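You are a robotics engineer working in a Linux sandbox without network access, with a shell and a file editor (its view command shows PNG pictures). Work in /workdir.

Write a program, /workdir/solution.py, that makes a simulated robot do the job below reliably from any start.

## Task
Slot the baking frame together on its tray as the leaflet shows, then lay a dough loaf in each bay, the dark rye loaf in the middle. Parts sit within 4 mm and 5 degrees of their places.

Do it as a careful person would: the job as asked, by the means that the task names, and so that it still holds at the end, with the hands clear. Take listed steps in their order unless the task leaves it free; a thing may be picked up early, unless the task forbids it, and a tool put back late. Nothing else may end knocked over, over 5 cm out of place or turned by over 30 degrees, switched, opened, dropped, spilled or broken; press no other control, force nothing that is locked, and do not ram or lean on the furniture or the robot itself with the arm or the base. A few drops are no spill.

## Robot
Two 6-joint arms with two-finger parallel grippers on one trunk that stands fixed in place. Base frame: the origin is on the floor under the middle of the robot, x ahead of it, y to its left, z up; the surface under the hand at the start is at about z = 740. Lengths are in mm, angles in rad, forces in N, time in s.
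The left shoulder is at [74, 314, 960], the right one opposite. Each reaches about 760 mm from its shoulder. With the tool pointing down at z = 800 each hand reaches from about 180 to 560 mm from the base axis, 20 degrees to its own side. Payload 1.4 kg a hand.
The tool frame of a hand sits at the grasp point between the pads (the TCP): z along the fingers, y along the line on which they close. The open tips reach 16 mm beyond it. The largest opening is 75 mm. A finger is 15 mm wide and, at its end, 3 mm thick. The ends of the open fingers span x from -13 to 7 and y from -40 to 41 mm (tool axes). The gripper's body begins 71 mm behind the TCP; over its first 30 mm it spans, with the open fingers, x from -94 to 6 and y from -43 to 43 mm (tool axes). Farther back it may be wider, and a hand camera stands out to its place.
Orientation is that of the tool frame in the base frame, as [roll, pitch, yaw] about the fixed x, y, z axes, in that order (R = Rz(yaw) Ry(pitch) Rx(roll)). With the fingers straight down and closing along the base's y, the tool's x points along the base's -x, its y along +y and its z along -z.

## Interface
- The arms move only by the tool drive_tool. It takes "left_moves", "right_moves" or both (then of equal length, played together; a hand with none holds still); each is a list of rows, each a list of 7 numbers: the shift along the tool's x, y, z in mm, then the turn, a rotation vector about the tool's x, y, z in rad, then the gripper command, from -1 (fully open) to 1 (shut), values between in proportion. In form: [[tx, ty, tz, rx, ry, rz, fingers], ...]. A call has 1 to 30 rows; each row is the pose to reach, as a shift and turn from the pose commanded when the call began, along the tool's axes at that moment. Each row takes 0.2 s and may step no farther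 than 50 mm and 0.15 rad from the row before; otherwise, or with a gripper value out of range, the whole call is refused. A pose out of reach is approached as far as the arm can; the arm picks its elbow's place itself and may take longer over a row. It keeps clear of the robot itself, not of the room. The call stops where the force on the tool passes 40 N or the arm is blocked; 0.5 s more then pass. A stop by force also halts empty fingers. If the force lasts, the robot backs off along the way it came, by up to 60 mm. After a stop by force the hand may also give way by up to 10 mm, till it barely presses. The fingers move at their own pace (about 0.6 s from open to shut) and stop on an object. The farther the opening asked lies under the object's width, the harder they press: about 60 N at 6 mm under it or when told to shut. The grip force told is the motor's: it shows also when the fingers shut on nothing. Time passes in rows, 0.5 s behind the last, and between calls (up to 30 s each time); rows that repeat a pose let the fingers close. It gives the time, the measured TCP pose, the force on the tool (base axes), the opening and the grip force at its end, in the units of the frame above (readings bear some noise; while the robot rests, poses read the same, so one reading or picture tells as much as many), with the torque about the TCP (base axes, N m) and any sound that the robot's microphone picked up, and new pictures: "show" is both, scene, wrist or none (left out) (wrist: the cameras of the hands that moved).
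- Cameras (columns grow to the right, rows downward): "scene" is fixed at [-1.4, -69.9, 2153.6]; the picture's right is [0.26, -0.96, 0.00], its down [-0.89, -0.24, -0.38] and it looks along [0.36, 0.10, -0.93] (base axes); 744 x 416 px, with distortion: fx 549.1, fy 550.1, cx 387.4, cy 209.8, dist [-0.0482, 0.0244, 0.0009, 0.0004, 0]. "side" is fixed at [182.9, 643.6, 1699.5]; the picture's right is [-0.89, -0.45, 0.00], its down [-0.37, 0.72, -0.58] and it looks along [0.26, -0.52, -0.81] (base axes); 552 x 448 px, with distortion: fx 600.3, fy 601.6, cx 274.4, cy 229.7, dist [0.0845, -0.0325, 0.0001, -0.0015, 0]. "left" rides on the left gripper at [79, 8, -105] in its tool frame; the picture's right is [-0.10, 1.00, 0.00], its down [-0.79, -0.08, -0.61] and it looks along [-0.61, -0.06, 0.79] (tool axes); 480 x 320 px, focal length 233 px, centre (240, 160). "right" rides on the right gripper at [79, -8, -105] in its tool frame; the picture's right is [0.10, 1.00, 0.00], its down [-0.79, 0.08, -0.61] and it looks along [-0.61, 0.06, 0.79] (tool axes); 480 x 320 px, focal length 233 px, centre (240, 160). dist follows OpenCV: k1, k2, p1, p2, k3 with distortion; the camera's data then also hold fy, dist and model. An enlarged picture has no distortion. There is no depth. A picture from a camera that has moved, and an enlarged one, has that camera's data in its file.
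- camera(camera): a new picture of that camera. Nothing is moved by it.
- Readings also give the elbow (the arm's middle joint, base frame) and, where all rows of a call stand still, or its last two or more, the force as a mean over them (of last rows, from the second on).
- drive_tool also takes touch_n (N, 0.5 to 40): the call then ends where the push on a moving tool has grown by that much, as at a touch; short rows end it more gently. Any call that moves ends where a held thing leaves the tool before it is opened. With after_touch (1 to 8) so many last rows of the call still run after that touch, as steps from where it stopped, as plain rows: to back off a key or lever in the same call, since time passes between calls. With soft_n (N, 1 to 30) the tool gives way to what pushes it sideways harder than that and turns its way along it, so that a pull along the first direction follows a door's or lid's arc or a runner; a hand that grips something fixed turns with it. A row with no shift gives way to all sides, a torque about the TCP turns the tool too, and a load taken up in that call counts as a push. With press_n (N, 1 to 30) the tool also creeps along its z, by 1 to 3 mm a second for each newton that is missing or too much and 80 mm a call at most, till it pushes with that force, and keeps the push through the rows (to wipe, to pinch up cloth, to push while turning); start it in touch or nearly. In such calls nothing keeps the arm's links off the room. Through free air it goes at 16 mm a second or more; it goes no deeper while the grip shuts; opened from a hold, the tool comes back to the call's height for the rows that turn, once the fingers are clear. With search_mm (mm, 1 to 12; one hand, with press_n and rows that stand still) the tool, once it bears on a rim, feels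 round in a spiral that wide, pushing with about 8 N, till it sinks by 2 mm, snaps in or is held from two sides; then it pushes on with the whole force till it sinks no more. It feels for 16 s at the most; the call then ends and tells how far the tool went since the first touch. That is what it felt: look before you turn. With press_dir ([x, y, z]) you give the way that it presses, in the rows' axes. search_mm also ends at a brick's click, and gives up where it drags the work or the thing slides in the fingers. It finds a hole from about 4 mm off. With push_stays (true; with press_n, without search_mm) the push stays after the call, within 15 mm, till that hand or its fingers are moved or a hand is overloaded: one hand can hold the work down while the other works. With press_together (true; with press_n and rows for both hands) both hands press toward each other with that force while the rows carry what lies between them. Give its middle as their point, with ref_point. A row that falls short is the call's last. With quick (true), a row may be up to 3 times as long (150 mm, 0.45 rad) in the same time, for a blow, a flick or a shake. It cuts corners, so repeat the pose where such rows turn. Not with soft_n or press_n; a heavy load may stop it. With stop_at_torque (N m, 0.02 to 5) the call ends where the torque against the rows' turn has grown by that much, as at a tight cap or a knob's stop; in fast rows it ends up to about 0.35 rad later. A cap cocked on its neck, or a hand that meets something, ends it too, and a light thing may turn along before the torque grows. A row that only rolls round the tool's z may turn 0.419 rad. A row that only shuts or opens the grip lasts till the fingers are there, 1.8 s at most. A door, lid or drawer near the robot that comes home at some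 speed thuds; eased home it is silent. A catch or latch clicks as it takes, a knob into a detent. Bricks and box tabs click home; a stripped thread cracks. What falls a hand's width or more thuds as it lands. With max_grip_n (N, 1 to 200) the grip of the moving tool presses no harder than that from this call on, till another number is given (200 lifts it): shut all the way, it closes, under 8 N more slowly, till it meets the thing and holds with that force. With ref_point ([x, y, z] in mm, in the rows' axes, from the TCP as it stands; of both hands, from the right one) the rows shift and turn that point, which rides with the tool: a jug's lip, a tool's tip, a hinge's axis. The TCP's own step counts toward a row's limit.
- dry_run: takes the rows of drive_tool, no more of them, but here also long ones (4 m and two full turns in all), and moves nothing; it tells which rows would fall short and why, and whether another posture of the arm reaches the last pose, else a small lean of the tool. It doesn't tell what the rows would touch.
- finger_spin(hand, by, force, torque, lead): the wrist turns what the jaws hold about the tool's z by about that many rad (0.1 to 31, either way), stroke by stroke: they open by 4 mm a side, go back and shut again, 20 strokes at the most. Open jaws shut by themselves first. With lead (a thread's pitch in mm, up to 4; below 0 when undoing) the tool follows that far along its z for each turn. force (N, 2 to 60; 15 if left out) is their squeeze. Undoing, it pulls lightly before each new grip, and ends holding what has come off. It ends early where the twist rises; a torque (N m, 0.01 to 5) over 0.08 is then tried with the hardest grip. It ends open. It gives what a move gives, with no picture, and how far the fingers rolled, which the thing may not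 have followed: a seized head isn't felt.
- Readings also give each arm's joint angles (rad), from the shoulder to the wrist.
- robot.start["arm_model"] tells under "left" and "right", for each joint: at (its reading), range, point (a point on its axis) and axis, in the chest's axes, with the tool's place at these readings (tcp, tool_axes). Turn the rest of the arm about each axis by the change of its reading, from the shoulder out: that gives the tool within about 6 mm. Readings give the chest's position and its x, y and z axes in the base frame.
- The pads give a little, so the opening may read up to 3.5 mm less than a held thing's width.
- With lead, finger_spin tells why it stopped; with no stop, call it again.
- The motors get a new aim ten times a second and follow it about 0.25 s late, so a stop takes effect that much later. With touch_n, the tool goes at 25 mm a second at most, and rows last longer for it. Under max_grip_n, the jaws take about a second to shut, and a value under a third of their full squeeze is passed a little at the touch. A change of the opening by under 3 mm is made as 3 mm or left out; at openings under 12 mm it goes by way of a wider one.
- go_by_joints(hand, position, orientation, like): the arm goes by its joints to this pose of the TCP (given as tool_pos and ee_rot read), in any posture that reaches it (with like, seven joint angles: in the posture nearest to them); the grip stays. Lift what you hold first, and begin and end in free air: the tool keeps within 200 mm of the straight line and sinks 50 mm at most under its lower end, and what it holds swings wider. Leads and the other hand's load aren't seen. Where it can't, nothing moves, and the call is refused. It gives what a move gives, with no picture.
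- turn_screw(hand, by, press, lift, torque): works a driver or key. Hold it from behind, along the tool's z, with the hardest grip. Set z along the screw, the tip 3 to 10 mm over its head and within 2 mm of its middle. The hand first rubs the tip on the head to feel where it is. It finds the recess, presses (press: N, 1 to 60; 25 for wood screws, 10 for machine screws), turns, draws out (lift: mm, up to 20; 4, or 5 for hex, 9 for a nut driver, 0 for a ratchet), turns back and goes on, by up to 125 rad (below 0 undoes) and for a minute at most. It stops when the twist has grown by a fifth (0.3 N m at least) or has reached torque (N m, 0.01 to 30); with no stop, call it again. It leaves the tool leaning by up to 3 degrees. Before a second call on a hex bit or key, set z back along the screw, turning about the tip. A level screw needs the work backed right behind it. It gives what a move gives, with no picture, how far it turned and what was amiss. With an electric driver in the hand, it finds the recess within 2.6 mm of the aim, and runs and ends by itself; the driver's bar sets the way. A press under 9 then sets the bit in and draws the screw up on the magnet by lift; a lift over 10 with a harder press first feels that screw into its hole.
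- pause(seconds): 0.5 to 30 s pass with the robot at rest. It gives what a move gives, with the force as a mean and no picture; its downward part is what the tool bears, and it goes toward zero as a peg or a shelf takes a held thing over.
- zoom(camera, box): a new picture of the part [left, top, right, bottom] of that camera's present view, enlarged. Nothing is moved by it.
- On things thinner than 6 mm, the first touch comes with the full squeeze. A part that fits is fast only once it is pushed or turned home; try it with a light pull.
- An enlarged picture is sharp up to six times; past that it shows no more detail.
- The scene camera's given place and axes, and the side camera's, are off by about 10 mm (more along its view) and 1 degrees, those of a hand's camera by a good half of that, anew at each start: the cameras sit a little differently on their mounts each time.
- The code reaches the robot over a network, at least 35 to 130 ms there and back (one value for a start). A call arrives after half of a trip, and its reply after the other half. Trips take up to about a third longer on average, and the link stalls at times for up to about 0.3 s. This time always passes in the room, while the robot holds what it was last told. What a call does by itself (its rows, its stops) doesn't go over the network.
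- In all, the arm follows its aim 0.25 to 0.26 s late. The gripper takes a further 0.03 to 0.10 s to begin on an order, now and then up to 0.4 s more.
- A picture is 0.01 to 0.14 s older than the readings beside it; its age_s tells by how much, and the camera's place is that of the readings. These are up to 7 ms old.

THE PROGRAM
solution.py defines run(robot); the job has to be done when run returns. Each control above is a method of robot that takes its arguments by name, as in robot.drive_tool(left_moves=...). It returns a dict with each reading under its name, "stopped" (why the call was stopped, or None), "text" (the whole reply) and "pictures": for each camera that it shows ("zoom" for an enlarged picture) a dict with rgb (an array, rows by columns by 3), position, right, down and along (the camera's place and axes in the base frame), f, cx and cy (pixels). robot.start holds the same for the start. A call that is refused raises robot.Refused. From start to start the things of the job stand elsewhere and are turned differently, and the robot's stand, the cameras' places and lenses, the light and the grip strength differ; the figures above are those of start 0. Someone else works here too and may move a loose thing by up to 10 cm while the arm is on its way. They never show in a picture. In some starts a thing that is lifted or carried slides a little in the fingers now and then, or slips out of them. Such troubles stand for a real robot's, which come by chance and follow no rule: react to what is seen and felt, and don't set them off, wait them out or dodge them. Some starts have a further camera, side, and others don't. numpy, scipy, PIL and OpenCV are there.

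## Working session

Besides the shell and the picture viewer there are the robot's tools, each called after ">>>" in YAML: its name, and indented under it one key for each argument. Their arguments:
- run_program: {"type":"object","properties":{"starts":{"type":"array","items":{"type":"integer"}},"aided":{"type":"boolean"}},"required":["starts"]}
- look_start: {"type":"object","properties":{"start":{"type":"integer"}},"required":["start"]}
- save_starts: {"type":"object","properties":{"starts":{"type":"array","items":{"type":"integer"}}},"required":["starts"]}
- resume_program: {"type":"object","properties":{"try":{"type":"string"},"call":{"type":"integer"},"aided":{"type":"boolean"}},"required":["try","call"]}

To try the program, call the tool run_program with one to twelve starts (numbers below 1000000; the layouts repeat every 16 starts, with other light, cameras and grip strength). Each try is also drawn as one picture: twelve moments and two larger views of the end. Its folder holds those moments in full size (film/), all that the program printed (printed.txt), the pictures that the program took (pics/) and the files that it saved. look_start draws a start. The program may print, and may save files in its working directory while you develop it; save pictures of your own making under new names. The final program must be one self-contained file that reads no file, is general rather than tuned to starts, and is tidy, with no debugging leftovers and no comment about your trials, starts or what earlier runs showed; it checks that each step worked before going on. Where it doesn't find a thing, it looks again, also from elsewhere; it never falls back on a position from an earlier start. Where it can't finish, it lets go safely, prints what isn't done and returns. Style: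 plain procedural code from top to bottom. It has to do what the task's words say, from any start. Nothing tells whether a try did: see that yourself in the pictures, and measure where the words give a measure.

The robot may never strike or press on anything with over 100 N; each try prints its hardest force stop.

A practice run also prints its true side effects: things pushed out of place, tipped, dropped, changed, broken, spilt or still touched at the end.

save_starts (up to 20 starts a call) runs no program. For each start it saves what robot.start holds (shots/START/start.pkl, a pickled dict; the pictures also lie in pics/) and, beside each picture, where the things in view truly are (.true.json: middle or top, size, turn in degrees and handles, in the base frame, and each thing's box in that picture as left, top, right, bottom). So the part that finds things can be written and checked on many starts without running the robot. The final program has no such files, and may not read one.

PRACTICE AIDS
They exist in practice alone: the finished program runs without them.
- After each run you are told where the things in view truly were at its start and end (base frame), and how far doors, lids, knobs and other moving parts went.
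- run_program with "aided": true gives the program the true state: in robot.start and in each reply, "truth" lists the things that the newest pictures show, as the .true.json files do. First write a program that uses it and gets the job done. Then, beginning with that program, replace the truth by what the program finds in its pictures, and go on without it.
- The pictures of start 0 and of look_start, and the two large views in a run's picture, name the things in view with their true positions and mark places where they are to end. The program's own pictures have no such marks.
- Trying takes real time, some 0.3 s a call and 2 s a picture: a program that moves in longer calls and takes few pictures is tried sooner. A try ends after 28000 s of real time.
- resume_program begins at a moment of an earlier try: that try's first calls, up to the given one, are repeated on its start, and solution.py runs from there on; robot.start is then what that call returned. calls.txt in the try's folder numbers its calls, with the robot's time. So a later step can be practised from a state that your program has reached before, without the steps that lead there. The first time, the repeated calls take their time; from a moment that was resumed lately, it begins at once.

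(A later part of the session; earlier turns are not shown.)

```bash
cd /workdir; cat dev/p1.py dev/p4.py
```

```text
"""Slots the baking frame together on its tray and lays a loaf in each bay.

Edge models of the tray, the boards, the loaves and the fingers are fitted to the pictures. That tells
where the things are, where each hand truly is, and how a part lies in the fingers. Units: mm and rad.
"""
import itertools

import cv2
import numpy as np
from scipy.spatial import Delaunay
from scipy.spatial.transform import Rotation

SIDE = {"left": 1, "right": -1}
DEG = np.pi / 180
UP = np.array([0.0, 0.0, 1.0])
TABLE = 740.0
WORK_MIDDLE = np.array([440.0, 0.0, TABLE])
TRAY_SIZE = (334.0, 197.0, 16.0)
TRAY_FLOOR = 4.0
LOAF_SIZE = (98.3, 52.4, 37.8)
PLANK_SIZE = (280.0, 170.0, 12.0)
THICK, HEIGHT = 12.0, 55.0
FRAME_TOP = TABLE + TRAY_FLOOR + HEIGHT
LENGTH = {"long": 312.0, "cross": 175.0}
SLOTS = {"long": (-132.0, -44.0, 44.0, 132.0), "cross": (-63.5, 63.5)}
SLOT_WIDTH, SLOT_DEPTH, LEAD_WIDTH, LEAD_DEPTH = 13.0, 28.0, 2.5, 5.0
LOAVES = ("rye", "white")
WEIGHT = {"long": 1.15, "cross": 0.65, "rye": 1.2, "white": 1.2}
OPEN = 75.0


# ---------------------------------------------------------------- frames

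def turn(vector):
    return cv2.Rodrigues(np.asarray(vector, float))[0]


def turn_vector(R):
    return Rotation.from_matrix(R).as_rotvec()


def frame(place=(0, 0, 0), R=np.eye(3)):
    T = np.eye(4)
    T[:3, :3], T[:3, 3] = R, place
    return T


def upright(x, y, z, yaw):
    return frame((x, y, z), turn(UP * yaw))


def inverse(T):
    return frame(-T[:3, :3].T @ T[:3, 3], T[:3, :3].T)


def apply(T, points):
    return np.asarray(points, float) @ T[:3, :3].T + T[:3, 3]


def nudge(T, step):
    """T after a shift and a turn along its own axes."""
    return T @ frame(step[:3], turn(step[3:]))


def step_between(A, B):
    D = inverse(A) @ B
    return np.r_[D[:3, 3], turn_vector(D[:3, :3])]


def yaw_of(T):
    return np.arctan2(T[1, 0], T[0, 0])


def unit(v):
    return v / np.maximum(np.linalg.norm(v, axis=-1, keepdims=True), 1e-9)


def spread(shift, angle):
    """Covariance of a pose from its deviations in mm and degrees, one for all axes or one each."""
    return np.diag(np.r_[np.ones(3) * shift, np.ones(3) * angle * DEG] ** 2)


def node(T, cov, parent=None, **more):
    """A pose that pictures can correct: a thing, a camera or a hand. T is relative to the parent."""
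    return dict(T=T, cov=cov, parent=parent, **more)


def lineage(n):
    return [] if n is None else [n] + lineage(n["parent"])


def placed(n):
    return n["T"] if n["parent"] is None else placed(n["parent"]) @ n["T"]


# ---------------------------------------------------------------- shapes

def box(xs, ys, zs):
    return np.array(list(itertools.product(xs, ys, zs)), float)


def faces_of(blocks):
    """The six outward planes (normal, offset) of each eight-cornered block."""
    blocks = np.asarray(blocks, float).reshape(-1, 8, 3)
    quads = blocks[:, [[0, 1, 3, 2], [4, 5, 7, 6], [0, 1, 5, 4], [2, 3, 7, 6], [0, 2, 6, 4], [1, 3, 7, 5]]]
    normals = unit(np.cross(quads[:, :, 2] - quads[:, :, 0], quads[:, :, 3] - quads[:, :, 1]))
    normals *= np.sign(np.sum(normals * (quads.mean(2) - blocks.mean(1)[:, None]), 2))[..., None]
    return normals, np.einsum("bfk,bck->bfc", normals, blocks).max(2)


def edge_samples(edges, spacing=3.0):
    """Rows of (point, direction, the normals of both faces) along the edges (start, end, normal, normal)."""
    rows = []
    for a, b, first, second in np.array(edges, float):
        count = max(1, round(np.linalg.norm(b - a) / spacing) - 1)
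        rows += [(a + (b - a) * (k + 1) / (count + 1), unit(b - a), first, second) for k in range(count)]
    return np.array(rows)


def board_shape(kind):
    """A standing board along x, with its origin under its middle; a cross board has its slots below."""
    half, w, t = LENGTH[kind] / 2, SLOT_WIDTH / 2, THICK / 2
    outline = [(half, 0), (-half, 0), (-half, HEIGHT)]
    for x in SLOTS[kind]:
        flank = [(w + LEAD_WIDTH, HEIGHT), (w, HEIGHT - LEAD_DEPTH), (w, HEIGHT - SLOT_DEPTH)]
        outline += [(x - a, z) for a, z in flank] + [(x + a, z) for a, z in flank[::-1]]
    outline = np.array([(x, 0, z) for x, z in outline + [(half, HEIGHT)]], float)
    cuts = [-half] + [x + s * w for x in SLOTS[kind] for s in (-1, 1)] + [half]
    blocks = np.array([box((-half, half), (-t, t), (0, HEIGHT - SLOT_DEPTH))]
                      + [box(xs, (-t, t), (HEIGHT - SLOT_DEPTH, HEIGHT)) for xs in zip(cuts[::2], cuts[1::2])])
    if kind == "cross":
        outline, blocks = outline[::-1] * (1, 1, -1) + UP * HEIGHT, blocks * (1, 1, -1) + UP * HEIGHT
    side = np.array([0.0, 1.0, 0.0])
    following = np.roll(outline, -1, 0)
    normals = unit(np.cross(following - outline, side))
    edges = []
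    for a, b, normal, before in zip(outline, following, normals, np.roll(normals, 1, 0)):
        edges += [(a + s * t * side, b + s * t * side, normal, s * side) for s in (-1, 1)]
        if before @ (b - a) < 0:
            edges.append((a - t * side, a + t * side, normal, before))
    return dict(edges=edge_samples(edges), blocks=blocks, colour="wood", size=np.array([2 * half, THICK, HEIGHT]))


def tray_shape():
    a, b, h = TRAY_SIZE[0] / 2, TRAY_SIZE[1] / 2, TRAY_SIZE[2]
    arc = np.linspace(0, np.pi / 2, 4)
    hull = [(sx * (a - 8 + r * np.cos(t)), sy * (b - 8 + r * np.sin(t)), z) for sx in (-1, 1) for sy in (-1, 1)
            for t in arc for r, z in ((0.5, 0), (4.2, 1), (7, 3.8), (8, 7.5), (8, h - 1.5), (7, h))]
    blocks = [box((3 - a, a - 3), (3 - b, b - 3), (2, TRAY_FLOOR - 1))]
    for s in (-1, 1):
        blocks += [box((s * (a - 4), s * (a - 2)), (4 - b, b - 4), (3, h)),
                   box((4 - a, a - 4), (s * (b - 4), s * (b - 2)), (3, h))]
    return dict(hull=np.array(hull), blocks=np.array(blocks), colour="dark", size=np.array(TRAY_SIZE), trust=0.4, rough=0.7)


def plank_shape():
    """The floured board on and round which the loaves wait."""
    a, b, h = PLANK_SIZE
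    hull = box((-a / 2, a / 2), (-b / 2, b / 2), (0, h))
    return dict(hull=hull, blocks=np.zeros((0, 8, 3)), colour="plank", size=np.array(PLANK_SIZE), rough=3)


def loaf_shape(colour, p=2.5, q=2.3, belly=14.8):
    """A rounded loaf along x, with its origin under its middle; it is widest at the height of its belly."""
    around, up = np.meshgrid(np.arange(48) * np.pi / 24, np.linspace(-1.4, 1.4, 21))
    rays = np.stack([np.cos(around) * np.cos(up), np.sin(around) * np.cos(up), np.sin(up)], -1).reshape(-1, 3)
    x, y, z = abs(rays.T)
    x, y, z = rays.T / ((x ** p + y ** p) ** (q / p) + z ** q) ** (1 / q)
    length, width, height = LOAF_SIZE
    hull = np.stack([x * length / 2, y * width / 2, np.maximum(belly + z * np.where(z > 0, height - belly, 20), 0)], 1)
    core = box((-34, 34), (-17, 17), (7, 29))
    return dict(hull=hull, blocks=core[None], colour=colour, size=np.array(LOAF_SIZE), trust=0.35, rough=1.3)


def outline_samples(line, eye, spacing=3.0):
    """Edge samples along a line that shows as an outline from the eye, with the thing on its left."""
    travel = np.r_[0, np.cumsum(np.linalg.norm(np.cross(np.diff(line, axis=0), unit(eye - line[1:])), axis=1))]
    stops = np.arange(spacing / 2, travel[-1] - 1, spacing)
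    points, before, after = (np.stack([np.interp(stops + d, travel, c) for c in line.T], 1) for d in (0, -1, 1))
    sight = unit(eye - points)
    outward = unit(np.cross(after - before, sight))
    return np.stack([points, np.cross(sight, outward), unit(outward + sight), unit(outward - sight)], 1)


def hull_outline(hull, eye):
    back = unit(eye - np.clip(eye, hull.min(0), hull.max(0)) + 1e-6)
    right = np.linalg.svd(back[None])[2][1]
    flat = (hull - eye) @ np.array([right, np.cross(back, right)]).T / np.maximum((eye - hull) @ back, 1)[:, None]
    rim = cv2.convexHull((1000 * flat).astype(np.float32), returnPoints=False)[:, 0]
    return outline_samples(hull[np.r_[rim, rim[0]]], eye)


def finger_shape(side, camera_side):
    """The finger on one side of the tool's y, in the tool's axes from its pad. The camera's side carries a rack."""
    line = [(-43, 0.2, -36.1), (-8.3, 0.1, 15), (4.6, 0, 15.7), (5.7, 2.5, 15.4), (5.7, 7.4, -11.7), (6, 13.7, -27.3),
            (6.2, 23, -50)]
    if side == camera_side:
        line += [(3.8, 24.6, -57.3), (3.6, 24.9, -68.8), (-7.8, 25.4, -68.5)]
    else:
        line += [(7.1, 24.7, -61.8), (-13.9, 24.3, -62.1)]
    edges = outline_samples((np.array(line) * (1, side, 1))[::-side], np.array([79.0, -30.0 * side, -105.0]), 2.0)
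    return dict(edges=edges, blocks=np.zeros((0, 8, 3)), colour="dark")


def gripper_blocks(width):
    """Nine blocks that enclose the fingers and the palm, and one for the motor, in the tool's axes."""
    sections = [(16, -8, 2.5), (-12, -27, 7.5), (-27, -37, 14), (-50, -55, 23), (-71, -92, 26)]
    fingers = [[(6 if front else back, side * (width / 2 + thick * outer), z)
                for front in (0, 1) for outer in (0, 1) for z, back, thick in pair]
               for side in (-1, 1) for pair in zip(sections, sections[1:])]
    return np.array(fingers + [box((-94, 7), (-48, 48), (-101, -63)), box((-80, -8), (-36, 36), (-200, -101))])


SHAPES = {"long": board_shape("long"), "cross": board_shape("cross"), "tray": tray_shape(), "plank": plank_shape(),
          "white": loaf_shape("white"), "rye": loaf_shape("rye")}
HAND_CAMERA = box((62, 98), (-24, 24), (-124, -88))


# ---------------------------------------------------------------- arm motion

def raised(T, height):
    return frame(UP * height) @ T


def backed(tool, height):
    """The tool drawn back along its fingers till it is that much higher."""
    return tool @ frame(UP * height / min(tool[2, 2], -0.5))


def tool_pose(x, y, z, heading, tilt=0.0, lean=0.0):
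    """The tool pointing down, its camera behind; tilt swings the tips ahead, lean to the left."""
    return frame((x, y, z), turn(UP * heading) @ turn((lean, 0, 0)) @ turn((0, -tilt, 0)) @ TOOL_DOWN)


def take_readings(arm, reply):
    angles = read_angles(arm, reply)
    arm["error_cov"][TOOL_ERROR, TOOL_ERROR] += spread(0.4, 0.08) * min(1, 0.1 + 3 * abs(angles - arm["angles"]).max())
    arm["way"] = np.where(abs(angles - arm["angles"]) > 0.002, np.sign(angles - arm["angles"]), arm["way"])
    arm.update(angles=angles, width=reply[arm["hand"] + "_grip_width"])
    expect_tool(arm)
    NOTE(arm, reply)  #DEV


def anchor(world, arm):
    """Commands the pose that the arm has, so that the rows which follow start from a known command."""
    T = links(arm, arm["angles"])[0]
    try:
        reply = world["robot"].go_by_joints(hand=arm["hand"], position=T[:3, 3].tolist(),
                                            orientation=Rotation.from_matrix(T[:3, :3]).as_euler("xyz").tolist(),
                                            like=np.insert(arm["angles"] * arm["signs"] + SQUARE, 2, 0).tolist())
    except world["robot"].Refused:
        return
    arm.update(command=arm["angles"], anchored=True)
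    take_readings(arm, reply)


def drive(world, arm, moves, **options):
    """One call of drive_tool. Tells whether it ran to its end; if not, both arms forget their commands."""
    reply = world["robot"].drive_tool(**{arm["hand"] + "_moves": moves}, **options)
    take_readings(arm, reply)
    if reply["stopped"]: SAY("STOPPED " + reply["stopped"][:75])  #DEV
    if "out of reach" in reply["text"]: SAY("SHORT " + reply["text"].split("out of reach")[1][36:].split("\n")[0])  #DEV
    trailing = abs(arm["command"] - arm["angles"]).max()
    if not reply["stopped"] and "out of reach" not in reply["text"] and trailing < 0.12:
        return True
    for halted in world["arms"]:
        take_readings(halted, reply)
        halted.update(command=halted["angles"], anchored=False)
    return False


def send(world, arm, commands):
    """Drives through a list of joint commands. Tells whether the arm went through all of them."""
    rows = [arm["command"]]
    for command in commands:
        step = step_between(links(arm, rows[-1])[0], links(arm, command)[0])
        count = 1 + int(max(np.linalg.norm(step[:3]) / 40, np.linalg.norm(step[3:]) / 0.12))
        rows += list(np.linspace(rows[-1], command, count + 1)[1:])
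    fingers = float(1 - 2 * arm["opening"] / OPEN)
    for first in range(1, len(rows), 30):
        origin, batch = links(arm, arm["command"])[0], rows[first:first + 30]
        arm["command"] = batch[-1]
        if not drive(world, arm, [[*step_between(origin, links(arm, c)[0]).tolist(), fingers] for c in batch]):
            return False
    return True


def lead(arm, angles, way):
    """The command that brings the joints, turning that way, to these angles against friction and weight."""
    T, points, axes = links(arm, angles)
    extra = abs(joint_loads(T, points, axes)) - USUAL_LOAD
    command = angles + arm["sag"] + SAG_GROWTH * extra + way * (arm["band"] + BAND_GROWTH * extra)
    if arm["held"]:
        command -= WEIGHT[arm["held"]["kind"]] * levers(apply(T, key_points(arm).mean(0)), points, axes) / STIFFNESS
    return np.clip(command, arm["limits"][:, 0] + 0.005, arm["limits"][:, 1] - 0.005)


def follow(world, arm, path, free=True):
    """Goes through a list of joint angles. Where the way is free, it learns how far the joints trail."""
    first = last = arm["angles"]
    way, commands = np.zeros(6), []
    for angles in path:
        way = np.where(abs(angles - last) > 1e-4, np.sign(angles - last), way)
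        if not commands:
            commands.append(lead(arm, last, 0.8 * way))
        commands.append(lead(arm, angles, way))
        last = angles
    done = send(world, arm, commands + commands[-1:] * 2)
    if done and free and abs(last - arm["angles"]).max() < 0.025:
        short = np.clip(last - arm["angles"], -0.01, 0.01)
        short *= np.where(abs(arm["angles"] - first) < 0.002, 0.5, 0.25)
        arm["band"] = np.clip(arm["band"] + short * way, 0.4 * DEAD_BAND, 1.8 * DEAD_BAND)
        arm["sag"] = np.clip(arm["sag"] + short * abs(way), SAG - DEAD_BAND, SAG + DEAD_BAND)
    return done


def eased(length, pace):
    """Shares of a way of that length, row by row, with a gentle start and end."""
    t = np.linspace(0, 1, 2 + int(1.5 * length / pace))[1:]
    return t * t * (3 - 2 * t)


def nearest_angles(arm, pose):
    """Like angles_for, but a pose at the limit of the arm's reach is moved toward the shoulder or away from it."""
    angles, room = angles_for(arm, pose)
    if room > 0.04:
        return angles, room
    outward = unit((pose[:3, 3] - foot(arm)) * (1, 1, 0))
    read = pose @ inverse(true_pose(arm, angles)) @ links(arm, angles)[0]
    angles, rooms = solve_angles(arm, np.array([frame(d * outward) for d in sorted(range(-50, 51), key=abs)]) @ read)
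    best = np.minimum(rooms, 0.04).argmax()
    return angles[best], rooms[best]


def slide(world, arm, pose, pace=12, free=True):
    """Moves the tool to the pose in a straight line."""
    start = true_pose(arm, arm["angles"])
    step = step_between(start, pose)
    length = max(np.linalg.norm(step[:3]), 250 * np.linalg.norm(step[3:]))
    path = [nearest_angles(arm, nudge(start, share * step))[0] for share in eased(length, pace)]
    return follow(world, arm, path, free)


def key_points(arm, scale=1.0):
    """In the tool's axes, the corners of what it holds, scaled about its middle, or else of its fingertips."""
    if not arm["held"]:
        return box((-20, 7), (-arm["opening"] / 2, arm["opening"] / 2), (-10, 16))
    points = corners(arm["held"], arm["held"]["T"])
    return points.mean(0) + scale * (points - points.mean(0))


def aim_points(arm):
    """The points by which the tool is steered. A loaf's place matters more than its turn."""
    return key_points(arm, 0.5 if arm["held"] and is_loaf(arm["held"]) else 1.0)


def miss(arm, pose, upward=0.3):
    """How far the aim points are from where this pose has them; upward is the weight of their height."""
    points = aim_points(arm)
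    return np.linalg.norm((apply(pose, points) - apply(arm["tool"]["T"], points)) * (1, 1, upward), axis=1).max()


def settle(world, arm, pose, within, upward=0.3, tries=7, free=True):
    """Nudges joints until the readings put the tool at the pose. The big joints move in jerks, so they are spared.

    Tells whether it is near the pose; from farther off it doesn't try, as something must be in the way.
    """
    choices = np.array(list(itertools.product((0, 1), repeat=6)))[1:]
    for attempt in range(tries):
        expect_tool(arm)
        if not within * (1 + 0.12 * attempt) < miss(arm, pose, upward) < 10:
            break
        T, points, axes = links(arm, arm["angles"])
        keys = aim_points(arm)
        rates = (np.cross(axes, apply(T, keys)[:, None] - points) * (1, 1, upward)).swapaxes(1, 2).reshape(-1, 6)
        wanted = ((apply(pose, keys) - apply(arm["tool"]["T"], keys)) * (1, 1, upward)).ravel()
        steps = np.array([np.linalg.solve(A.T @ A + 900 * np.eye(6), A.T @ wanted) for A in rates * choices[:, None]])
        costs = np.sum((steps @ rates.T - wanted) ** 2, 1) + choices @ np.sum((rates * STEP_SCATTER) ** 2, 0)
        if not follow(world, arm, [arm["angles"] + steps[costs.argmin()]], free):
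            return False
    return miss(arm, pose, upward) < 10


def work_top(world):
    return max([FRAME_TOP] + [corners(t)[:, 2].max() for t in world["things"] if not t["parent"]])


def hand_points(arm, pose):
    """The corners of the hand and its load."""
    return apply(pose, np.vstack([key_points(arm), gripper_blocks(arm["width"]).reshape(-1, 3), HAND_CAMERA]))


def over_beam(arm, pose):
    """How far the hand's points lie behind the beam's front, within its ends and under its top."""
    x, y, z = apply(inverse(beam(arm)["T"]), hand_points(arm, pose)).T
    front, end, top = corners(beam(arm), np.eye(4)).max(0)
    return front - x, end - abs(y), top - z


def keep_clear(world, arm, pose):
    """The pose, moved so that the hand and its load pass over the work and round the arm's foot and the beam."""
    pose = raised(pose, max(0, work_top(world) + (48 if arm["held"] else 28) - hand_points(arm, pose)[:, 2].min()))
    outward = unit((pose[:3, 3] - foot(arm)) * (1, 1, 0))
    ahead, aside = np.array([outward, np.cross(UP, outward)]) @ (hand_points(arm, pose) - foot(arm)).T
    pose = frame(outward * max(0, ((95 - ahead) * ramp(abs(aside), 110, 50)).max())) @ pose
    behind, within, under = over_beam(arm, pose)
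    push = (behind + 22) * ramp(within, -45, -20) * ramp(under, -55, -30)
    return frame((max(0, push.max()), 0, 0)) @ pose


def rise(world, arm):
    """Lifts the hand and its load clear of the work, after drawing them from under the beam. Tells whether it did."""
    behind, within, under = over_beam(arm, arm["tool"]["T"])
    caught = (behind > -6) & (within > -6) & (under > 0)
    if caught.any():
        ways = [(behind[caught].max() + 14, 0, 7), (0, SIDE[arm["hand"]] * (within[caught].max() + 14), 7)]
        if not slide(world, arm, frame(min(ways, key=np.linalg.norm)) @ arm["tool"]["T"], 5, free=False) and arm["held"]:
            return False
    for _ in range(3):
        pose = keep_clear(world, arm, arm["tool"]["T"])
        if miss(arm, pose, 1) < 9:
            return True
        if not slide(world, arm, pose, free=False) and arm["held"]:
            return False
    return miss(arm, keep_clear(world, arm, arm["tool"]["T"]), 1) < 22


def travel(world, arm, pose, opening=None):
    """Rises and goes across to the pose, or to above it, with the fingers taking a new opening."""
    for _ in range(1 if arm["held"] else 3):
        if not rise(world, arm):
            return False
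        if not arm["anchored"]:
            anchor(world, arm)
        arm["opening"] = opening or arm["opening"]
        first, last = arm["angles"], nearest_angles(arm, keep_clear(world, arm, pose))[0]
        start, end = true_pose(arm, first)[:3, 3], true_pose(arm, last)[:3, 3]
        path = []
        for share in eased(max(np.linalg.norm(end - start), 250 * abs(last - first).max()), 32):
            curved = true_pose(arm, first + share * (last - first))
            straight = frame(start + share * (end - start), curved[:3, :3])
            angles, room = nearest_angles(arm, keep_clear(world, arm, straight))
            path.append(angles if room > 0 else nearest_angles(arm, keep_clear(world, arm, curved))[0])
        if follow(world, arm, path):
            return True
    return False


def set_fingers(world, arm, *openings, **options):
    """Takes the fingers through these openings with the arm at rest."""
    moves = []
    for before, opening in zip((arm["width"],) + openings, openings):
        moves += [[0.0] * 6 + [float(1 - 2 * opening / OPEN)]] * min(7, 3 + int(abs(opening - before) / 8))
    arm["opening"] = openings[-1]
    drive(world, arm, moves, **options)


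def park(world, arm):
    """Takes the arm aside, out of the other arm's way and of the fixed cameras' view."""
    side = SIDE[arm["hand"]]
    pose = tool_pose(170, side * 540, TABLE + 230, side * 40 * DEG)
    if miss(arm, pose) > 40:
        travel(world, arm, pose)
```

```bash
cd /workdir; cat dev/p5.py
```

```text
# ---------------------------------------------------------------- finding things

CELL = 2.5
GRID = np.stack(np.meshgrid(np.arange(60, 860, CELL), np.arange(-680, 680, CELL), indexing="ij"), -1)
UNSEEN = 0.4


def is_loaf(thing):
    return thing["kind"] in LOAVES


def corners(thing, T=None):
    a, b, h = thing["shape"]["size"]
    return apply(placed(thing) if T is None else T, box((-a / 2, a / 2), (-b / 2, b / 2), (0, h)))


def middle(thing):
    return corners(thing).mean(0)


def distance_to(thing, points):
    """Distance of points from the thing's box; below zero inside it."""
    half = thing["shape"]["size"] / 2
    beyond = abs(apply(inverse(placed(thing)), points) - UP * half[2]) - half
    return np.linalg.norm(np.maximum(beyond, 0), axis=-1) + np.minimum(beyond.max(-1), 0)


def resting_cov(thing, shift, angle, lift=0.1, tilt=0.1):
    """How unsure the pose of a resting thing is: along the table and about the upright, and out of that."""
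    R = np.kron(np.eye(2), placed(thing)[:3, :3])
    return R.T @ spread((shift, shift, lift), (tilt, tilt, angle)) @ R


def evidence_for(view, colour, known):
    """From 0 to 1, how much each pixel looks like that colour; UNSEEN behind the robot and the known things."""
    image = cv2.GaussianBlur(view["image"], (0, 0), 0.8)
    warm, yellow, light = warmth(image), yellowness(image), brightness(image)
    light = light - np.percentile(light, 75)
    evidence = {"wood": ramp(warm, 0.25, 0.42) * ramp(yellow, 0.01, 0.05),
                "white": ramp(yellow, 0.03, 0.07) * ramp(warm, 0.48, 0.38),
                "rye": ramp(warm, 0.22, 0.38) * ramp(yellow, 0.03, -0.02) * ramp(light, -0.1, -0.45),
                "dark": ramp(light, -0.3, -0.7) * ramp(warm, 0.25, 0.1),
                "plank": ramp(warm, 0.12, 0.28) * ramp(yellow, 0.08, 0.04)}[colour].astype(np.float32)
    for block in view["screens"] + [corners(t) for t in known if t["kind"] != "tray"]:
        pixels, depth = project(view, block)
        if depth.min() > 10:
            cv2.fillConvexPoly(evidence, cv2.convexHull(np.round(pixels).astype(np.int32)), UNSEEN)
    return evidence


def from_above(view, image, z):
    """The picture as a map of the level z."""
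    pixels, depth = project(view, np.dstack([GRID, np.full(GRID.shape[:2], z)]))
    pixels[depth < 25] = -9
    return cv2.remap(image, pixels.astype(np.float32), None, cv2.INTER_LINEAR, borderValue=UNSEEN)


def grain(view, z):
    """The direction of the edges in a map of the level z, as cosine and sine of twice their normal's angle."""
    red = np.log(cv2.GaussianBlur(view["image"], (0, 0), 0.8)[..., 0] + 12)
    gx, gy = np.gradient(from_above(view, red, z))
    power = gx ** 2 + gy ** 2 + 0.025 ** 2
    return (gx ** 2 - gy ** 2) / power, 2 * gx * gy / power


def guesses(view, kind, roll, floor, known, count=5):
    """Scored poses at which such a thing, rolled about its length and resting at that height, fits the picture."""
    shape = SHAPES[kind]
    rolled = frame(R=turn((roll, 0, 0))) @ frame(-UP * shape["size"][2] / 2)
    a, b, h = abs(rolled[:3, :3] @ shape["size"]) / 2
    loaf = kind in LOAVES
    centre = floor + h + (PLANK_SIZE[2] / 2 if loaf else 0)
    evidence = evidence_for(view, shape["colour"], known)
    footprint = np.min([from_above(view, evidence, centre + s * h * (0.4 if loaf else 0.9)) for s in (-1, 1)], 0)
    edges = grain(view, centre) if loaf else ()
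    steps = np.arange(-int((a + b + 14) / CELL), int((a + b + 14) / CELL) + 1) * CELL
    x, y = np.meshgrid(steps, steps, indexing="ij")
    yaws = np.arange(0, np.pi, 0.2 if loaf else 4 / a)
    scores = []
    for yaw in yaws:
        u, v = abs(x * np.cos(yaw) + y * np.sin(yaw)), abs(y * np.cos(yaw) - x * np.sin(yaw))
        beyond = np.hypot(np.maximum(u - a + b, 0), v) - b if loaf else np.maximum(u - a, v - b)
        inside, ring = beyond < 0, (beyond > 2) & (beyond < 12)
        sides, ends = ring & (u < 0.9 * a), ring & (v < b)
        score = cv2.filter2D(footprint, -1, inside / inside.sum() - 0.35 * sides / sides.sum() - 0.25 * ends / ends.sum())
        if loaf:
            rim, normal = abs(beyond) < 2.5, np.arctan2(*np.gradient(beyond)[::-1])
            score *= 0.6 + sum(cv2.filter2D(e, -1, f(2 * normal) * rim / rim.sum()) for e, f in zip(edges, (np.cos, np.sin)))
        scores.append(score)
    best, which = np.max(scores, 0), np.argmax(scores, 0)
    peaks = np.argwhere((best >= cv2.dilate(best, np.ones((9, 9)))) & (best > 0.33))
    peaks = sorted(map(tuple, peaks), key=lambda p: -best[p])[:count]
    return [node(upright(*GRID[p], centre, yaws[which[p]]) @ rolled, None, kind=kind, shape=shape, score=best[p],
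                 view=view, eye=placed(view["camera"])[:3, 3]) for p in peaks]


def overlaps(thing, others):
    length = thing["shape"]["size"][0]
    spine = middle(thing) + np.outer(np.linspace(-0.45, 0.45, 20) * length, placed(thing)[:3, 0])
    return any(np.mean(distance_to(other, spine) < 2) > 0.35 for other in others if not {"tray", "plank"} & {other["kind"], thing["kind"]})


def is_cut_off(board):
    """Whether a board reaches the border of its picture, so that its length doesn't show."""
    ends = middle(board) + np.outer((-1, 1), placed(board)[:3, 0]) * (board["shape"]["size"][0] / 2 + 12)
    return not in_picture(board["view"], project(board["view"], ends)[0]).all()


def detect(views, kind, known, fallen=False):
    """The clearest thing of that kind that the views show apart from the known things, or None."""
    rolls = (0, np.pi / 2, -np.pi / 2) if fallen and kind in LENGTH else (0,)
    floors = (TABLE, FRAME_TOP) if fallen and kind != "tray" else (TABLE,)
    ranked = [g for view, roll, floor in itertools.product(views, rolls, floors)
              for g in guesses(view, kind, roll, floor, known)
              if floor == TABLE or any(distance_to(t, middle(g)) < 70 for t in known if t["kind"] in LENGTH)]
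    best, record = None, 1.15
    for thing in sorted((g for g in ranked if not (kind in LENGTH and is_cut_off(g))), key=lambda g: -g["score"])[:12]:
        if thing["score"] + 0.88 < record or overlaps(thing, known):
            continue
        loose = (5, 9) if is_loaf(thing) else (6, 10) if abs(thing["T"][2, 2]) < 0.5 else (0.1, 0.1)
        thing["cov"] = resting_cov(thing, 3, 5 if is_loaf(thing) else 2, *loose)
        fit([thing.pop("view")], [thing], [thing], known, coarse=[thing])
        CAND.append(thing)  #DEV
        if thing["matched"] > max(0.45, record - thing["score"]) and not overlaps(thing, known):
            best, record = thing, thing["matched"] + thing["score"]
    return best


# ---------------------------------------------------------------- looking

PARTS = {"tray": 1, "long": 2, "cross": 4, "rye": 1, "white": 2}
QUARTERS = (box((170, 740), (-330, 560), (TABLE, TABLE + HEIGHT)), box((110, 790), (-620, -60), (TABLE, TABLE + HEIGHT)))


def screens(world, own=None):
    """The robot's blocks; of the arm whose camera looks, only its fingers and palm."""
    blocks = [corners(beam(world["arms"][0]))]
    for arm in world["arms"]:
        blocks += arm_blocks(arm)[:9 if arm is own else None]
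    return blocks


def hand_view(world, arm):
    expect_tool(arm)
    picture = world["robot"].camera(camera=arm["hand"])["pictures"][arm["hand"]]
    return make_view(picture, arm["camera"], screens(world, arm))


def fixed_views(world, points, cameras=None):
    """An enlarged picture of the room round these points from each fixed camera."""
    views = []
    for camera in cameras or world["cameras"]:
        size = np.array(camera["whole"]["image"].shape[1::-1])
        pixels = project(camera["whole"], points)[0]
        low, high = np.clip(pixels.min(0), 0, size), np.clip(pixels.max(0), 0, size)
        if (high - low).min() > 20:
            reply = world["robot"].zoom(camera=camera["name"], box=[int(v) for v in (*low, *high)])
            views.append(make_view(reply["pictures"]["zoom"], camera, screens(world)))
    return views


def surroundings(things, margin=30):
    return (np.vstack([corners(t) for t in things])[:, None] + box((-margin, margin), (-margin, margin), (0,))).reshape(-1, 3)


def others_than(world, *things):
    return [t for t in world["things"] if not any(t is thing for thing in things)]


def of_kind(world, *kinds):
    return [t for t in world["things"] if t["kind"] in kinds]


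def leeway(thing, scale):
    """The covariance of a thing that may have moved by about that many mm, as the fingers or its support let it."""
    if thing["parent"]:
        turns = (0.15, 1.6 * scale, 0.5 * scale) if is_loaf(thing) else (0.15, scale, 0.15)
        return spread((1.5 * scale, 0.2, scale), turns)
    if thing["kind"] == "tray":
        return resting_cov(thing, 0.7 * scale, 0.2 * scale, 0.02, 0.01)
    if thing.get("level"):
        return resting_cov(thing, scale, (2 if is_loaf(thing) else 0.5) * scale, 0.02, 0.02)
    if is_loaf(thing):
        return spread(1.3 * scale, (4 * scale, 2 * scale, 2 * scale))
    return resting_cov(thing, scale, 0.5 * scale, 0.6 * scale, 0.6 * scale)


def floor_at(world, points):
    """The height of the table, the tray's floor or the plank under these points."""
    flat = np.asarray(points) * (1, 1, 0) + UP * (TABLE + 1)
    supports = [(t, TRAY_FLOOR) for t in of_kind(world, "tray")] + [(t, PLANK_SIZE[2]) for t in world["planks"]]
    return flat[..., 2] - 1 + sum(height * (distance_to(t, flat) < 0) for t, height in supports)


def is_over_tray(world, thing):
    return floor_at(world, middle(thing)) == TABLE + TRAY_FLOOR


def set_level(world, thing):
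    """Puts a board that was seen all but flat on the table or the tray exactly on it, and a loaf on the tray too."""
    floor, T = floor_at(world, middle(thing)), thing["T"]
    if is_loaf(thing):
        near = is_over_tray(world, thing) and abs(middle(thing)[2] - LOAF_SIZE[2] / 2 - floor) < 9
    else:
        near = thing["kind"] != "tray" and abs(corners(thing)[::2, 2] - floor).max() < 8
    thing["level"] = bool(near) and not thing["parent"]
    if thing["level"]:
        thing["T"] = upright(*apply(T, 0.6 * thing["shape"]["size"][2] * UP)[:2], floor, yaw_of(T))


def follow_thing(world, views, thing, scale):
    """Finds a thing again that may have moved by a few times that many mm."""
    thing["cov"] = leeway(thing, scale)
    fit(views, [thing], [thing], others_than(world, thing), coarse=[thing])
    set_level(world, thing)


def look(world, arm, around=(), moved=()):
    """Corrects the hand's pose and the things' by new pictures.

    The fixed cameras join in where things to look around are given. Things that may have moved are sought widely.
    """
    views = (fixed_views(world, surroundings(around)) if around else []) + ([hand_view(world, arm)] if arm else [])
    tools = [arm["tool"]] if arm else []
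    before = [t["T"] for t in world["things"]]
    for thing in moved:
        follow_thing(world, views, thing, 3)
    for thing in world["things"]:
        half_hidden = is_loaf(thing) and thing["parent"] and placed(thing)[2, 3] < FRAME_TOP - 25
        thing["cov"] = leeway(thing, 0.01 if half_hidden else 0.6)
    unsure = [t for t in tools if np.trace(t["cov"][:3, :3]) > 8]
    cov = fit(views, world["things"], tools + world["things"], coarse=unsure)
    for thing, T in zip(world["things"], before):
        if thing["matched"] < 0.35:
            thing["T"] = T
    LOOKED(world, arm, views, moved)  #DEV
    if arm and views[-1]["found"] > 0.5 * views[-1]["shown"]:
        learn_errors(arm, cov[:6, :6])
    return views


def is_seen(thing, share=0.55):
    return thing["matched"] > share and thing["found"] > 0.7 * share * thing["shown"]


def lacking(world, kinds):
    return [kind for kind in kinds if len(of_kind(world, kind)) < PARTS[kind]]


def add_things(world, views, kinds):
    """Adds what the views show of the things of those kinds that are not known yet."""
    for kind in kinds:
        while lacking(world, (kind,)) and (thing := detect(views, kind, world["things"], world["begun"])):
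            thing["doubtful"] = world["begun"] and kind != "tray"
            world["things"].append(thing)
            set_level(world, thing)
            SAY("found %s %.2f %.2f %s" % (kind, thing["score"], thing["matched"], fmt(thing["T"])))  #DEV


def find_plank(world, views):
    plank = detect(views, "plank", world["things"])
    world["planks"] = [plank] if plank else []


def calibrate_fixed(world):
    """Finds the things in the fixed cameras' pictures, and puts those cameras right by them."""
    views, cameras = [], []
    for camera in world["cameras"]:
        own = fixed_views(world, QUARTERS[0], [camera]) + fixed_views(world, QUARTERS[1], [camera])
        solid = of_kind(world, "tray", "long", "cross")
        if solid:
            camera["cov"] = spread((12, 12, 20), 1.0)
            fit(own, solid, [camera], coarse=[camera])
            if sum(v["found"] for v in own) < 0.35 * sum(v["shown"] for v in own) + 100:
                continue
        add_things(world, own, ("tray", "long", "cross"))
        views, cameras = views + own, cameras + [camera]
        for thing in world["things"]:
            thing["cov"] = resting_cov(thing, 15, 3, 0.02, 0.02)
        fit(views, world["things"], cameras + world["things"])
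    world["cameras"] = cameras
    add_things(world, views, LOAVES)
    find_plank(world, views)
    LOOKED(world, None, views, world["things"])  #DEV


def calibrate_mount(arm, pictures):
    """Puts the hand's camera right by the open fingers in its pictures. Tells whether both were clear."""
    fingers = [node(frame((0, side * OPEN / 2, 0)), None, arm["tool"], shape=finger_shape(side, SIDE[arm["hand"]]))
               for side in (-1, 1)]
    fit([make_view(p, arm["camera"]) for p in pictures], fingers, [arm["camera"]], coarse=[arm["camera"]])
    return min(f["matched"] for f in fingers) > 0.7


def lookout(arm, point, heading, tilt):
    """The reachable pose nearest to one from which the hand's camera sees the point clear of the fingers."""
    heading += np.arctan2(*(point - foot(arm))[[1, 0]])
    place = point - (30 + 200 * np.tan(tilt)) * np.array([np.cos(heading), np.sin(heading), 0])
    out = unit((place - foot(arm)) * (1, 1, 0))
    for shift in sorted(range(-400, 250, 20), key=abs):
        pose = tool_pose(*(place + shift * out)[:2], TABLE + 170, heading, tilt)
        if solve_angles(arm, pose)[1] > 0.1:
            break
    return pose


def make_way(world, arm):
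    for other in world["arms"]:
        if other is not arm:
            park(world, other)


def calibrate_arm(world, arm):
    """Learns the errors of the hand's camera and of the arm by looking at the work in several postures."""
    make_way(world, arm)
    side, pictures = SIDE[arm["hand"]], [world["robot"].start["pictures"][arm["hand"]]]
    tray = middle(of_kind(world, "tray")[0]) if of_kind(world, "tray") else WORK_MIDDLE
    mounted = False
    for shift, heading, tilt in (((40, 120), 0, 12), ((90, 60), -50, 10), ((40, 180), 35, 0), ((0, -20), 0, 25)):
        travel(world, arm, lookout(arm, tray + (shift[0], side * shift[1], 0), side * heading * DEG, tilt * DEG))
        if not mounted:
            pictures.append(world["robot"].camera(camera=arm["hand"])["pictures"][arm["hand"]])
            arm["camera"]["gains"] = colour_cast(pictures)
            mounted = calibrate_mount(arm, pictures)
        look(world, arm)


def refresh(world, views):
    """Follows the things that these views don't show where they were, and adds those that are lacking."""
    for thing in world["things"]:
        thing["cov"] = leeway(thing, 0.6)
    if world["things"]:
        fit(views, world["things"], world["things"])
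    for thing in [t for t in world["things"] if not t["parent"] and t["shown"] > 30 and not is_seen(t)]:
        follow_thing(world, views, thing, 4)
        thing["doubtful"] = thing["kind"] != "tray"
        if not is_seen(thing):
            SAY("lost %s %.2f %d/%d" % (thing["kind"], thing["matched"], thing["found"], thing["shown"]))  #DEV
            world["things"] = others_than(world, thing)
    add_things(world, views, PARTS)


def examine(world, thing):
    """Looks from several sides at a thing that may have fallen, and finds how it lies. Forgets it if it isn't there."""
    arm = min(world["arms"], key=lambda a: abs(np.linalg.norm((middle(thing) - foot(a))[:2]) - 400))
    world["things"] = others_than(world, thing)
    make_way(world, None)
    views = fixed_views(world, surroundings([thing], 60))
    for heading in (-35 * DEG, 35 * DEG):
        travel(world, arm, lookout(arm, middle(thing), heading, 8 * DEG), OPEN)
        views.append(dict(look(world, arm)[-1], camera=node(placed(arm["camera"]), None)))
    centre, ray, fits = middle(thing), thing["eye"] - middle(thing), []
    turns = [(0, a * DEG, 0) for a in (0, -35, 35)] if is_loaf(thing) else [(a * DEG, 0, 0) for a in (0, -80, 80)]
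    for z, tipped in itertools.product(np.r_[centre[2], TABLE + np.arange(12, 90, 17)], turns):
        T = upright(*(centre + ray * (z - centre[2]) / ray[2]), yaw_of(thing["T"])) @ frame(R=turn(tipped))
        pivot = node(T, spread(7, (3, 12, 8) if is_loaf(thing) else (14, 6, 4)))
        trial = dict(thing, T=frame(-UP * thing["shape"]["size"][2] / 2), parent=pivot)
        fit(views, [trial], [pivot], world["things"], coarse=[pivot])
        fits.append(dict(trial, T=placed(trial), parent=None, doubtful=False))
    thing.update(max(fits, key=lambda t: t["found"] - 0.5 * t["shown"]))
    fit(views, [thing], [thing], world["things"], reaches=(2,)); LOOKED(world, None, views, [thing])  #DEV
    SAY("examined %s %d/%d %s" % (thing["kind"], thing["found"], thing["shown"], fmt(thing["T"])))  #DEV
    if is_seen(thing):
        world["things"].append(thing)
        set_level(world, thing)


def doubt_things(world):
    """Marks the parts that the last pictures didn't show as they are thought to lie."""
    for thing in of_kind(world, *LENGTH, *LOAVES):
        thing["doubtful"] |= thing["worst"] < 0.45


def overview(world):
    return fixed_views(world, QUARTERS[0]) + fixed_views(world, QUARTERS[1])


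def search(world, kinds):
    """Looks over the table with the arms aside, and then with the hands' cameras for what is lacking or doubtful."""
    make_way(world, None)
    refresh(world, overview(world))
    stations = (230, 440), (260, 180), (430, 380), (430, 60), (620, 330), (620, 60), (400, 600)
    for arm, (x, y) in itertools.product(world["arms"][::-1 if kinds[-1] in LOAVES else 1], stations):
        if lacking(world, kinds):
            make_way(world, arm)
            point = np.array([x, SIDE[arm["hand"]] * y, TABLE])
            travel(world, arm, lookout(arm, point, 0, 0.3 * ramp(x, 300, 620)), OPEN)
            add_things(world, look(world, arm), kinds)
    for _ in range(2):
        for thing in [t for t in world["things"] if t["doubtful"]]:
            examine(world, thing)
            doubt_things(world)
```

```bash
cd /workdir; cat dev/p6.py
```

```text
# ---------------------------------------------------------------- choosing a grip

BOARD_BITE = 15.0
LOAF_TIPS = 12.0
FINGER_WAIST = (6, 0, -17)  # up to here the fingers, open round a loaf, fit into a bay
HALF_TURN = upright(0, 0, 0, np.pi)


def gripper_points(width):
    """Points on the edges of the fingers, the palm and the camera, in the tool's axes."""
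    blocks = np.vstack([gripper_blocks(width)[:9], [HAND_CAMERA]])
    return np.vstack([blocks[:, :4] * (1 - t) + blocks[:, 4:] * t for t in (0, 0.5, 1)]).reshape(-1, 3)


def board_grip(offset, tilt, lean):
    """The tool in a board's axes before and after the fingers shut; they swing the board into their own plane."""
    height = HEIGHT - BOARD_BITE
    return dict(take=tool_pose(-offset, 0, height * np.cos(lean) + 7 * abs(np.sin(lean)), 0, tilt, lean),
                held=tool_pose(-offset, 0, height, 0, tilt), opening=THICK / np.cos(lean) + 31 * abs(np.tan(lean)) + 14)


def loaf_grip(offset, tilt, lean):
    """The tool in a loaf's axes, with the fingertips just under its belly."""
    height = LOAF_TIPS + 16 * np.cos(tilt) * np.cos(lean) + max(0, 30 * abs(np.sin(lean)) - LOAF_TIPS)
    pose = tool_pose(-offset - 12 * np.sin(tilt), (LOAF_SIZE[2] / 2 - height) * np.tan(lean), height, 0, tilt, lean)
    return dict(take=pose, held=pose, opening=60.0 if lean else 70.0)


def flat_grip(offset, tilt, lean):
    """The tool over the middle of a fallen board, with a fingertip on either of its long edges."""
    height = 16 * np.cos(tilt) + 7 * abs(np.sin(tilt)) - THICK / 2
    pose = tool_pose(-offset - 12 * np.sin(tilt), 0, height, 0, tilt, lean)
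    return dict(take=pose, held=pose, opening=68.0)


def grip_table(make_grip, offsets, scale, tilts, leans):
    """The ways to take a thing, from either end, and what speaks against each. The first offset is the best."""
    grips = []
    for offset, tilt, lean in itertools.product(offsets, np.array(tilts) * DEG, np.array(leans) * DEG):
        grip = make_grip(offset, tilt, lean)
        grip["points"] = gripper_points(grip["opening"])
        grip["cost"] = ((offset - offsets[0]) / scale) ** 2 + (tilt / 0.35) ** 2 + abs(lean) / 0.07 + 8 * (abs(lean) > 0.7)
        grips += [grip, dict(grip, take=HALF_TURN @ grip["take"], held=HALF_TURN @ grip["held"])]
    return {key: np.array([grip[key] for grip in grips]) for key in grips[0]}


TILTS, LEANS = (0, 8, 16, 24, 32, 39, 45, -8, -16, -24, -32), range(-42, 43, 6)
GRIPS = {"long": grip_table(board_grip, (0, 20, -20, 70, 105), 35, TILTS, LEANS),
         "cross": grip_table(board_grip, (20, 5, -15, -35, 40), 35, TILTS, LEANS),
         **dict.fromkeys(LOAVES, grip_table(loaf_grip, (4, 9, -3), 4, TILTS, LEANS))}
FLAT_GRIPS = {"long": grip_table(flat_grip, (-20, 20, -70, 70, 105), 60, TILTS, (0, -6, 6)),
              "cross": grip_table(flat_grip, (-36, 42, -20, 20), 60, TILTS, (0, -6, 6))}


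def pick(grips, which):
    return {key: values[which] for key, values in grips.items()}


def stance(thing):
    """The pose in which a thing is taken. How far a loaf has rolled shows too little to go by it."""
    T = thing["T"]
    if not is_loaf(thing):
        return T
    return frame(middle(thing), turn(UP * yaw_of(T)) @ turn((0, -np.arcsin(T[2, 0]), 0))) @ frame(-UP * LOAF_SIZE[2] / 2)


def pose_costs(world, arm, thing, poses, points, least_room=0.07, lift=30):
    """What speaks against each tool pose: little room for the joints, there or that much higher, and things near."""
    read = frame(-arm["error"][:3]) @ poses
    room = np.minimum(solve_angles(arm, read)[1], solve_angles(arm, raised(read, lift))[1] + 0.02)
    costs = np.where(room > least_room, 4 * ramp(room, 0.25, 0.07) ** 2, np.inf)
    which = np.flatnonzero(room > least_room)
    poses, points = poses[which], np.broadcast_to(points, (len(poses),) + points.shape[-2:])[which]
    cloud = points @ poses[:, :3, :3].swapaxes(1, 2) + poses[:, None, :3, 3]
    back = poses[:, None, :3, 2] / poses[:, None, 2:3, 2]
    gaps = [cloud[..., 2] - floor_at(world, cloud) + 7 * (points[..., 2] > 10)]
    gaps += [distance_to(beam(arm), cloud + height * back) - 18 for height in (0, 25, 50)]
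    gaps += [distance_to(t, cloud) for t in others_than(world, thing)
             if t["kind"] != "tray" and distance_to(t, poses[:, :3, 3]).min(initial=999) < 160]
    gap = np.min(gaps, (0, 2), initial=99)
    costs[which] += np.where(gap > -3, 3 * (np.maximum(0, 7 - gap) / 5) ** 2, np.inf)
    return costs


def swing_cost(thing, start, goal):
    return (np.linalg.norm(step_between(start, goal)[3:]) * thing["shape"]["size"][0] / 250) ** 2


def grips_for(thing, snug):
    """A snug goal leaves the fingers just their own room, so the tool may not lean there, nor tilt far."""
    grips = GRIPS[thing["kind"]]
    return pick(grips, (abs(grips["take"][:, 2, :2]) < (np.sin(25 * DEG), 0.01)).all(1)) if snug else grips


def ways_to_take(world, thing, start, grips):
    """For each hand, the best grips by which it can take the thing at start. Those like one that failed cost more."""
    poses, ways = start @ grips["take"], []
    for arm in world["arms"]:
        costs = grips["cost"] + pose_costs(world, arm, thing, poses, grips["points"])
        for pose in arm["failed"]:
            costs += 7 * np.exp(-np.sum(((poses - pose) / (0.35, 0.35, 0.35, 40)) ** 2, (1, 2)))
        which = np.argsort(costs)[:min(120, np.isfinite(costs).sum())]
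        if len(which):
            ways.append((arm, dict(pick(grips, which), cost=costs[which])))
    return ways


def plan_move(world, thing, start, goal, snug=False, ways=None):
    """The cheapest way for one hand to take the thing at start and put it at goal; its cost is infinite without one."""
    release = gripper_points(20 if snug else thing["shape"]["size"][1] + 12)
    best = dict(cost=np.inf)
    for arm, grips in ways_to_take(world, thing, start, grips_for(thing, snug)) if ways is None else ways:
        for end in (np.eye(4), HALF_TURN):
            costs = pose_costs(world, arm, thing, raised(goal, 3) @ end @ grips["held"], release, lift=62)
            costs += grips["cost"] + swing_cost(thing, start, goal @ end)
            if goal[2, 3] > FRAME_TOP - 5:
                costs += np.where(abs(grips["held"][:, 2, 1]) < 0.01, 12, np.inf)
            if costs.min() < best["cost"]:
                best = dict(pick(grips, costs.argmin()), arm=arm, thing=thing, end=end, cost=costs.min())
    return best


def free_spots(world, thing):
    """Poses at which the thing can be set down on the table or the plank, within the ground that is known to bear."""
    length, width, _ = thing["shape"]["size"]
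    footprint = box(np.linspace(-1, 1, 15) * (length / 2 + 6), np.linspace(-1, 1, 3) * (width / 2 + 10), (8,))
    spots = np.array([upright(x, y, 0, yaw) for x, y in GRID[::12, ::12].reshape(-1, 2) for yaw in np.arange(8) * np.pi / 8])
    points = footprint @ spots[:, :3, :3].swapaxes(1, 2) + spots[:, None, :3, 3]
    floors = floor_at(world, points)
    spots[:, 2, 3] = floors.max(1)
    points[..., 2] += floors
    free = (world["ground"].find_simplex(points[..., :2]) >= 0) & (floors == floors[:, :1])
    for other in others_than(world, thing):
        free &= distance_to(other, points) > 6
    return list(np.random.default_rng(0).permutation(spots[free.all(1)])[:400])


def crossings(world):
    """Poses at which a loaf can rest for a moment on the frame, where two of its boards cross."""
    return [place_on_tray(world, "long", 0.93 * y) @ upright(0.97 * x, 0, HEIGHT, yaw)
            for y in SLOTS["cross"] for x in SLOTS["long"] for yaw in np.arange(4) * np.pi / 4]


def plan_detour(world, things, goal, snug, further=1):
    """A move of one of the things to a spot from which it can go on to the goal with a new grip or the other hand."""
    spots = free_spots(world, things[0]) + (crossings(world) if snug else [])
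    plain = grips_for(things[0], True)
    onward = [plan_move(world, things[0], spot, goal, snug, ways_to_take(world, things[0], spot, plain))["cost"]
              for spot in spots]
    best = dict(cost=np.inf)
    for thing in things:
        ways = ways_to_take(world, thing, stance(thing), grips_for(thing, False))
        least = min([grips["cost"][0] for _, grips in ways], default=np.inf)
        for k in np.argsort(onward):
            if least + onward[k] < best["cost"] - 1:
                plan = plan_move(world, thing, stance(thing), spots[k], ways=ways)
                plan["cost"] += onward[k] + np.linalg.norm((spots[k] - thing["T"])[:3, 3]) / 150
                best = min(best, dict(plan, spot=spots[k]), key=lambda p: p["cost"])
    if best["cost"] == np.inf and further and min(onward, default=np.inf) < np.inf:
        return plan_detour(world, things, spots[np.argmin(onward)], False, further - 1)
    return best


def plan_handover(world, board):
    """How one hand can take a fallen board and hold it up aslant, and the other take it by its upper edge.

    Returns the plans of both hands and the board's pose between them, or None.
    """
    face = -np.sign(board["T"][2, 1])
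    lying = frame(UP * HEIGHT / 2, turn((face * np.pi / 2, 0, 0)))
    flat = FLAT_GRIPS[board["kind"]]
    flat, plain = dict(flat, take=lying @ flat["take"], held=lying @ flat["held"]), grips_for(board, True)
    clouds = plain["points"] @ plain["take"][:, :3, :3].swapaxes(1, 2) + plain["take"][:, None, :3, 3]
    aslant = np.array([upright(x, y, work_top(world) + 60, yaw) @ frame(R=turn((-face * np.pi / 4, 0, 0)))
                       for x, y, yaw in box((330, 400, 470), (-120, 0, 120), np.arange(16) * np.pi / 8)])
    best, record = None, np.inf
    for giver, grips in ways_to_take(world, board, board["T"], flat):
        taker = next(arm for arm in world["arms"] if arm is not giver)
        poses = aslant[aslant[:, 1, 2] * SIDE[taker["hand"]] > 0.4]
        taking = np.array([pose_costs(world, taker, board, T @ plain["take"], plain["points"], 0.15, 70) for T in poses])
        for grip in (pick(grips, k) for k in range(min(20, len(grips["cost"])))):
            gaps = np.linalg.norm(clouds[:, :, None] - apply(grip["held"], grip["points"]), axis=-1).min((1, 2))
            costs = taking + plain["cost"] + np.where(gaps > 28, 8 * ramp(gaps, 50, 28), np.inf) + grip["cost"]
            costs += pose_costs(world, giver, board, poses @ grip["held"], grip["points"], 0.12, 70)[:, None]
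            if costs.min() < record:
                where, how = np.unravel_index(costs.argmin(), costs.shape)
                best = dict(grip, arm=giver, thing=board), dict(pick(plain, how), arm=taker, thing=board), poses[where]
                record = costs.min()
    return best
```

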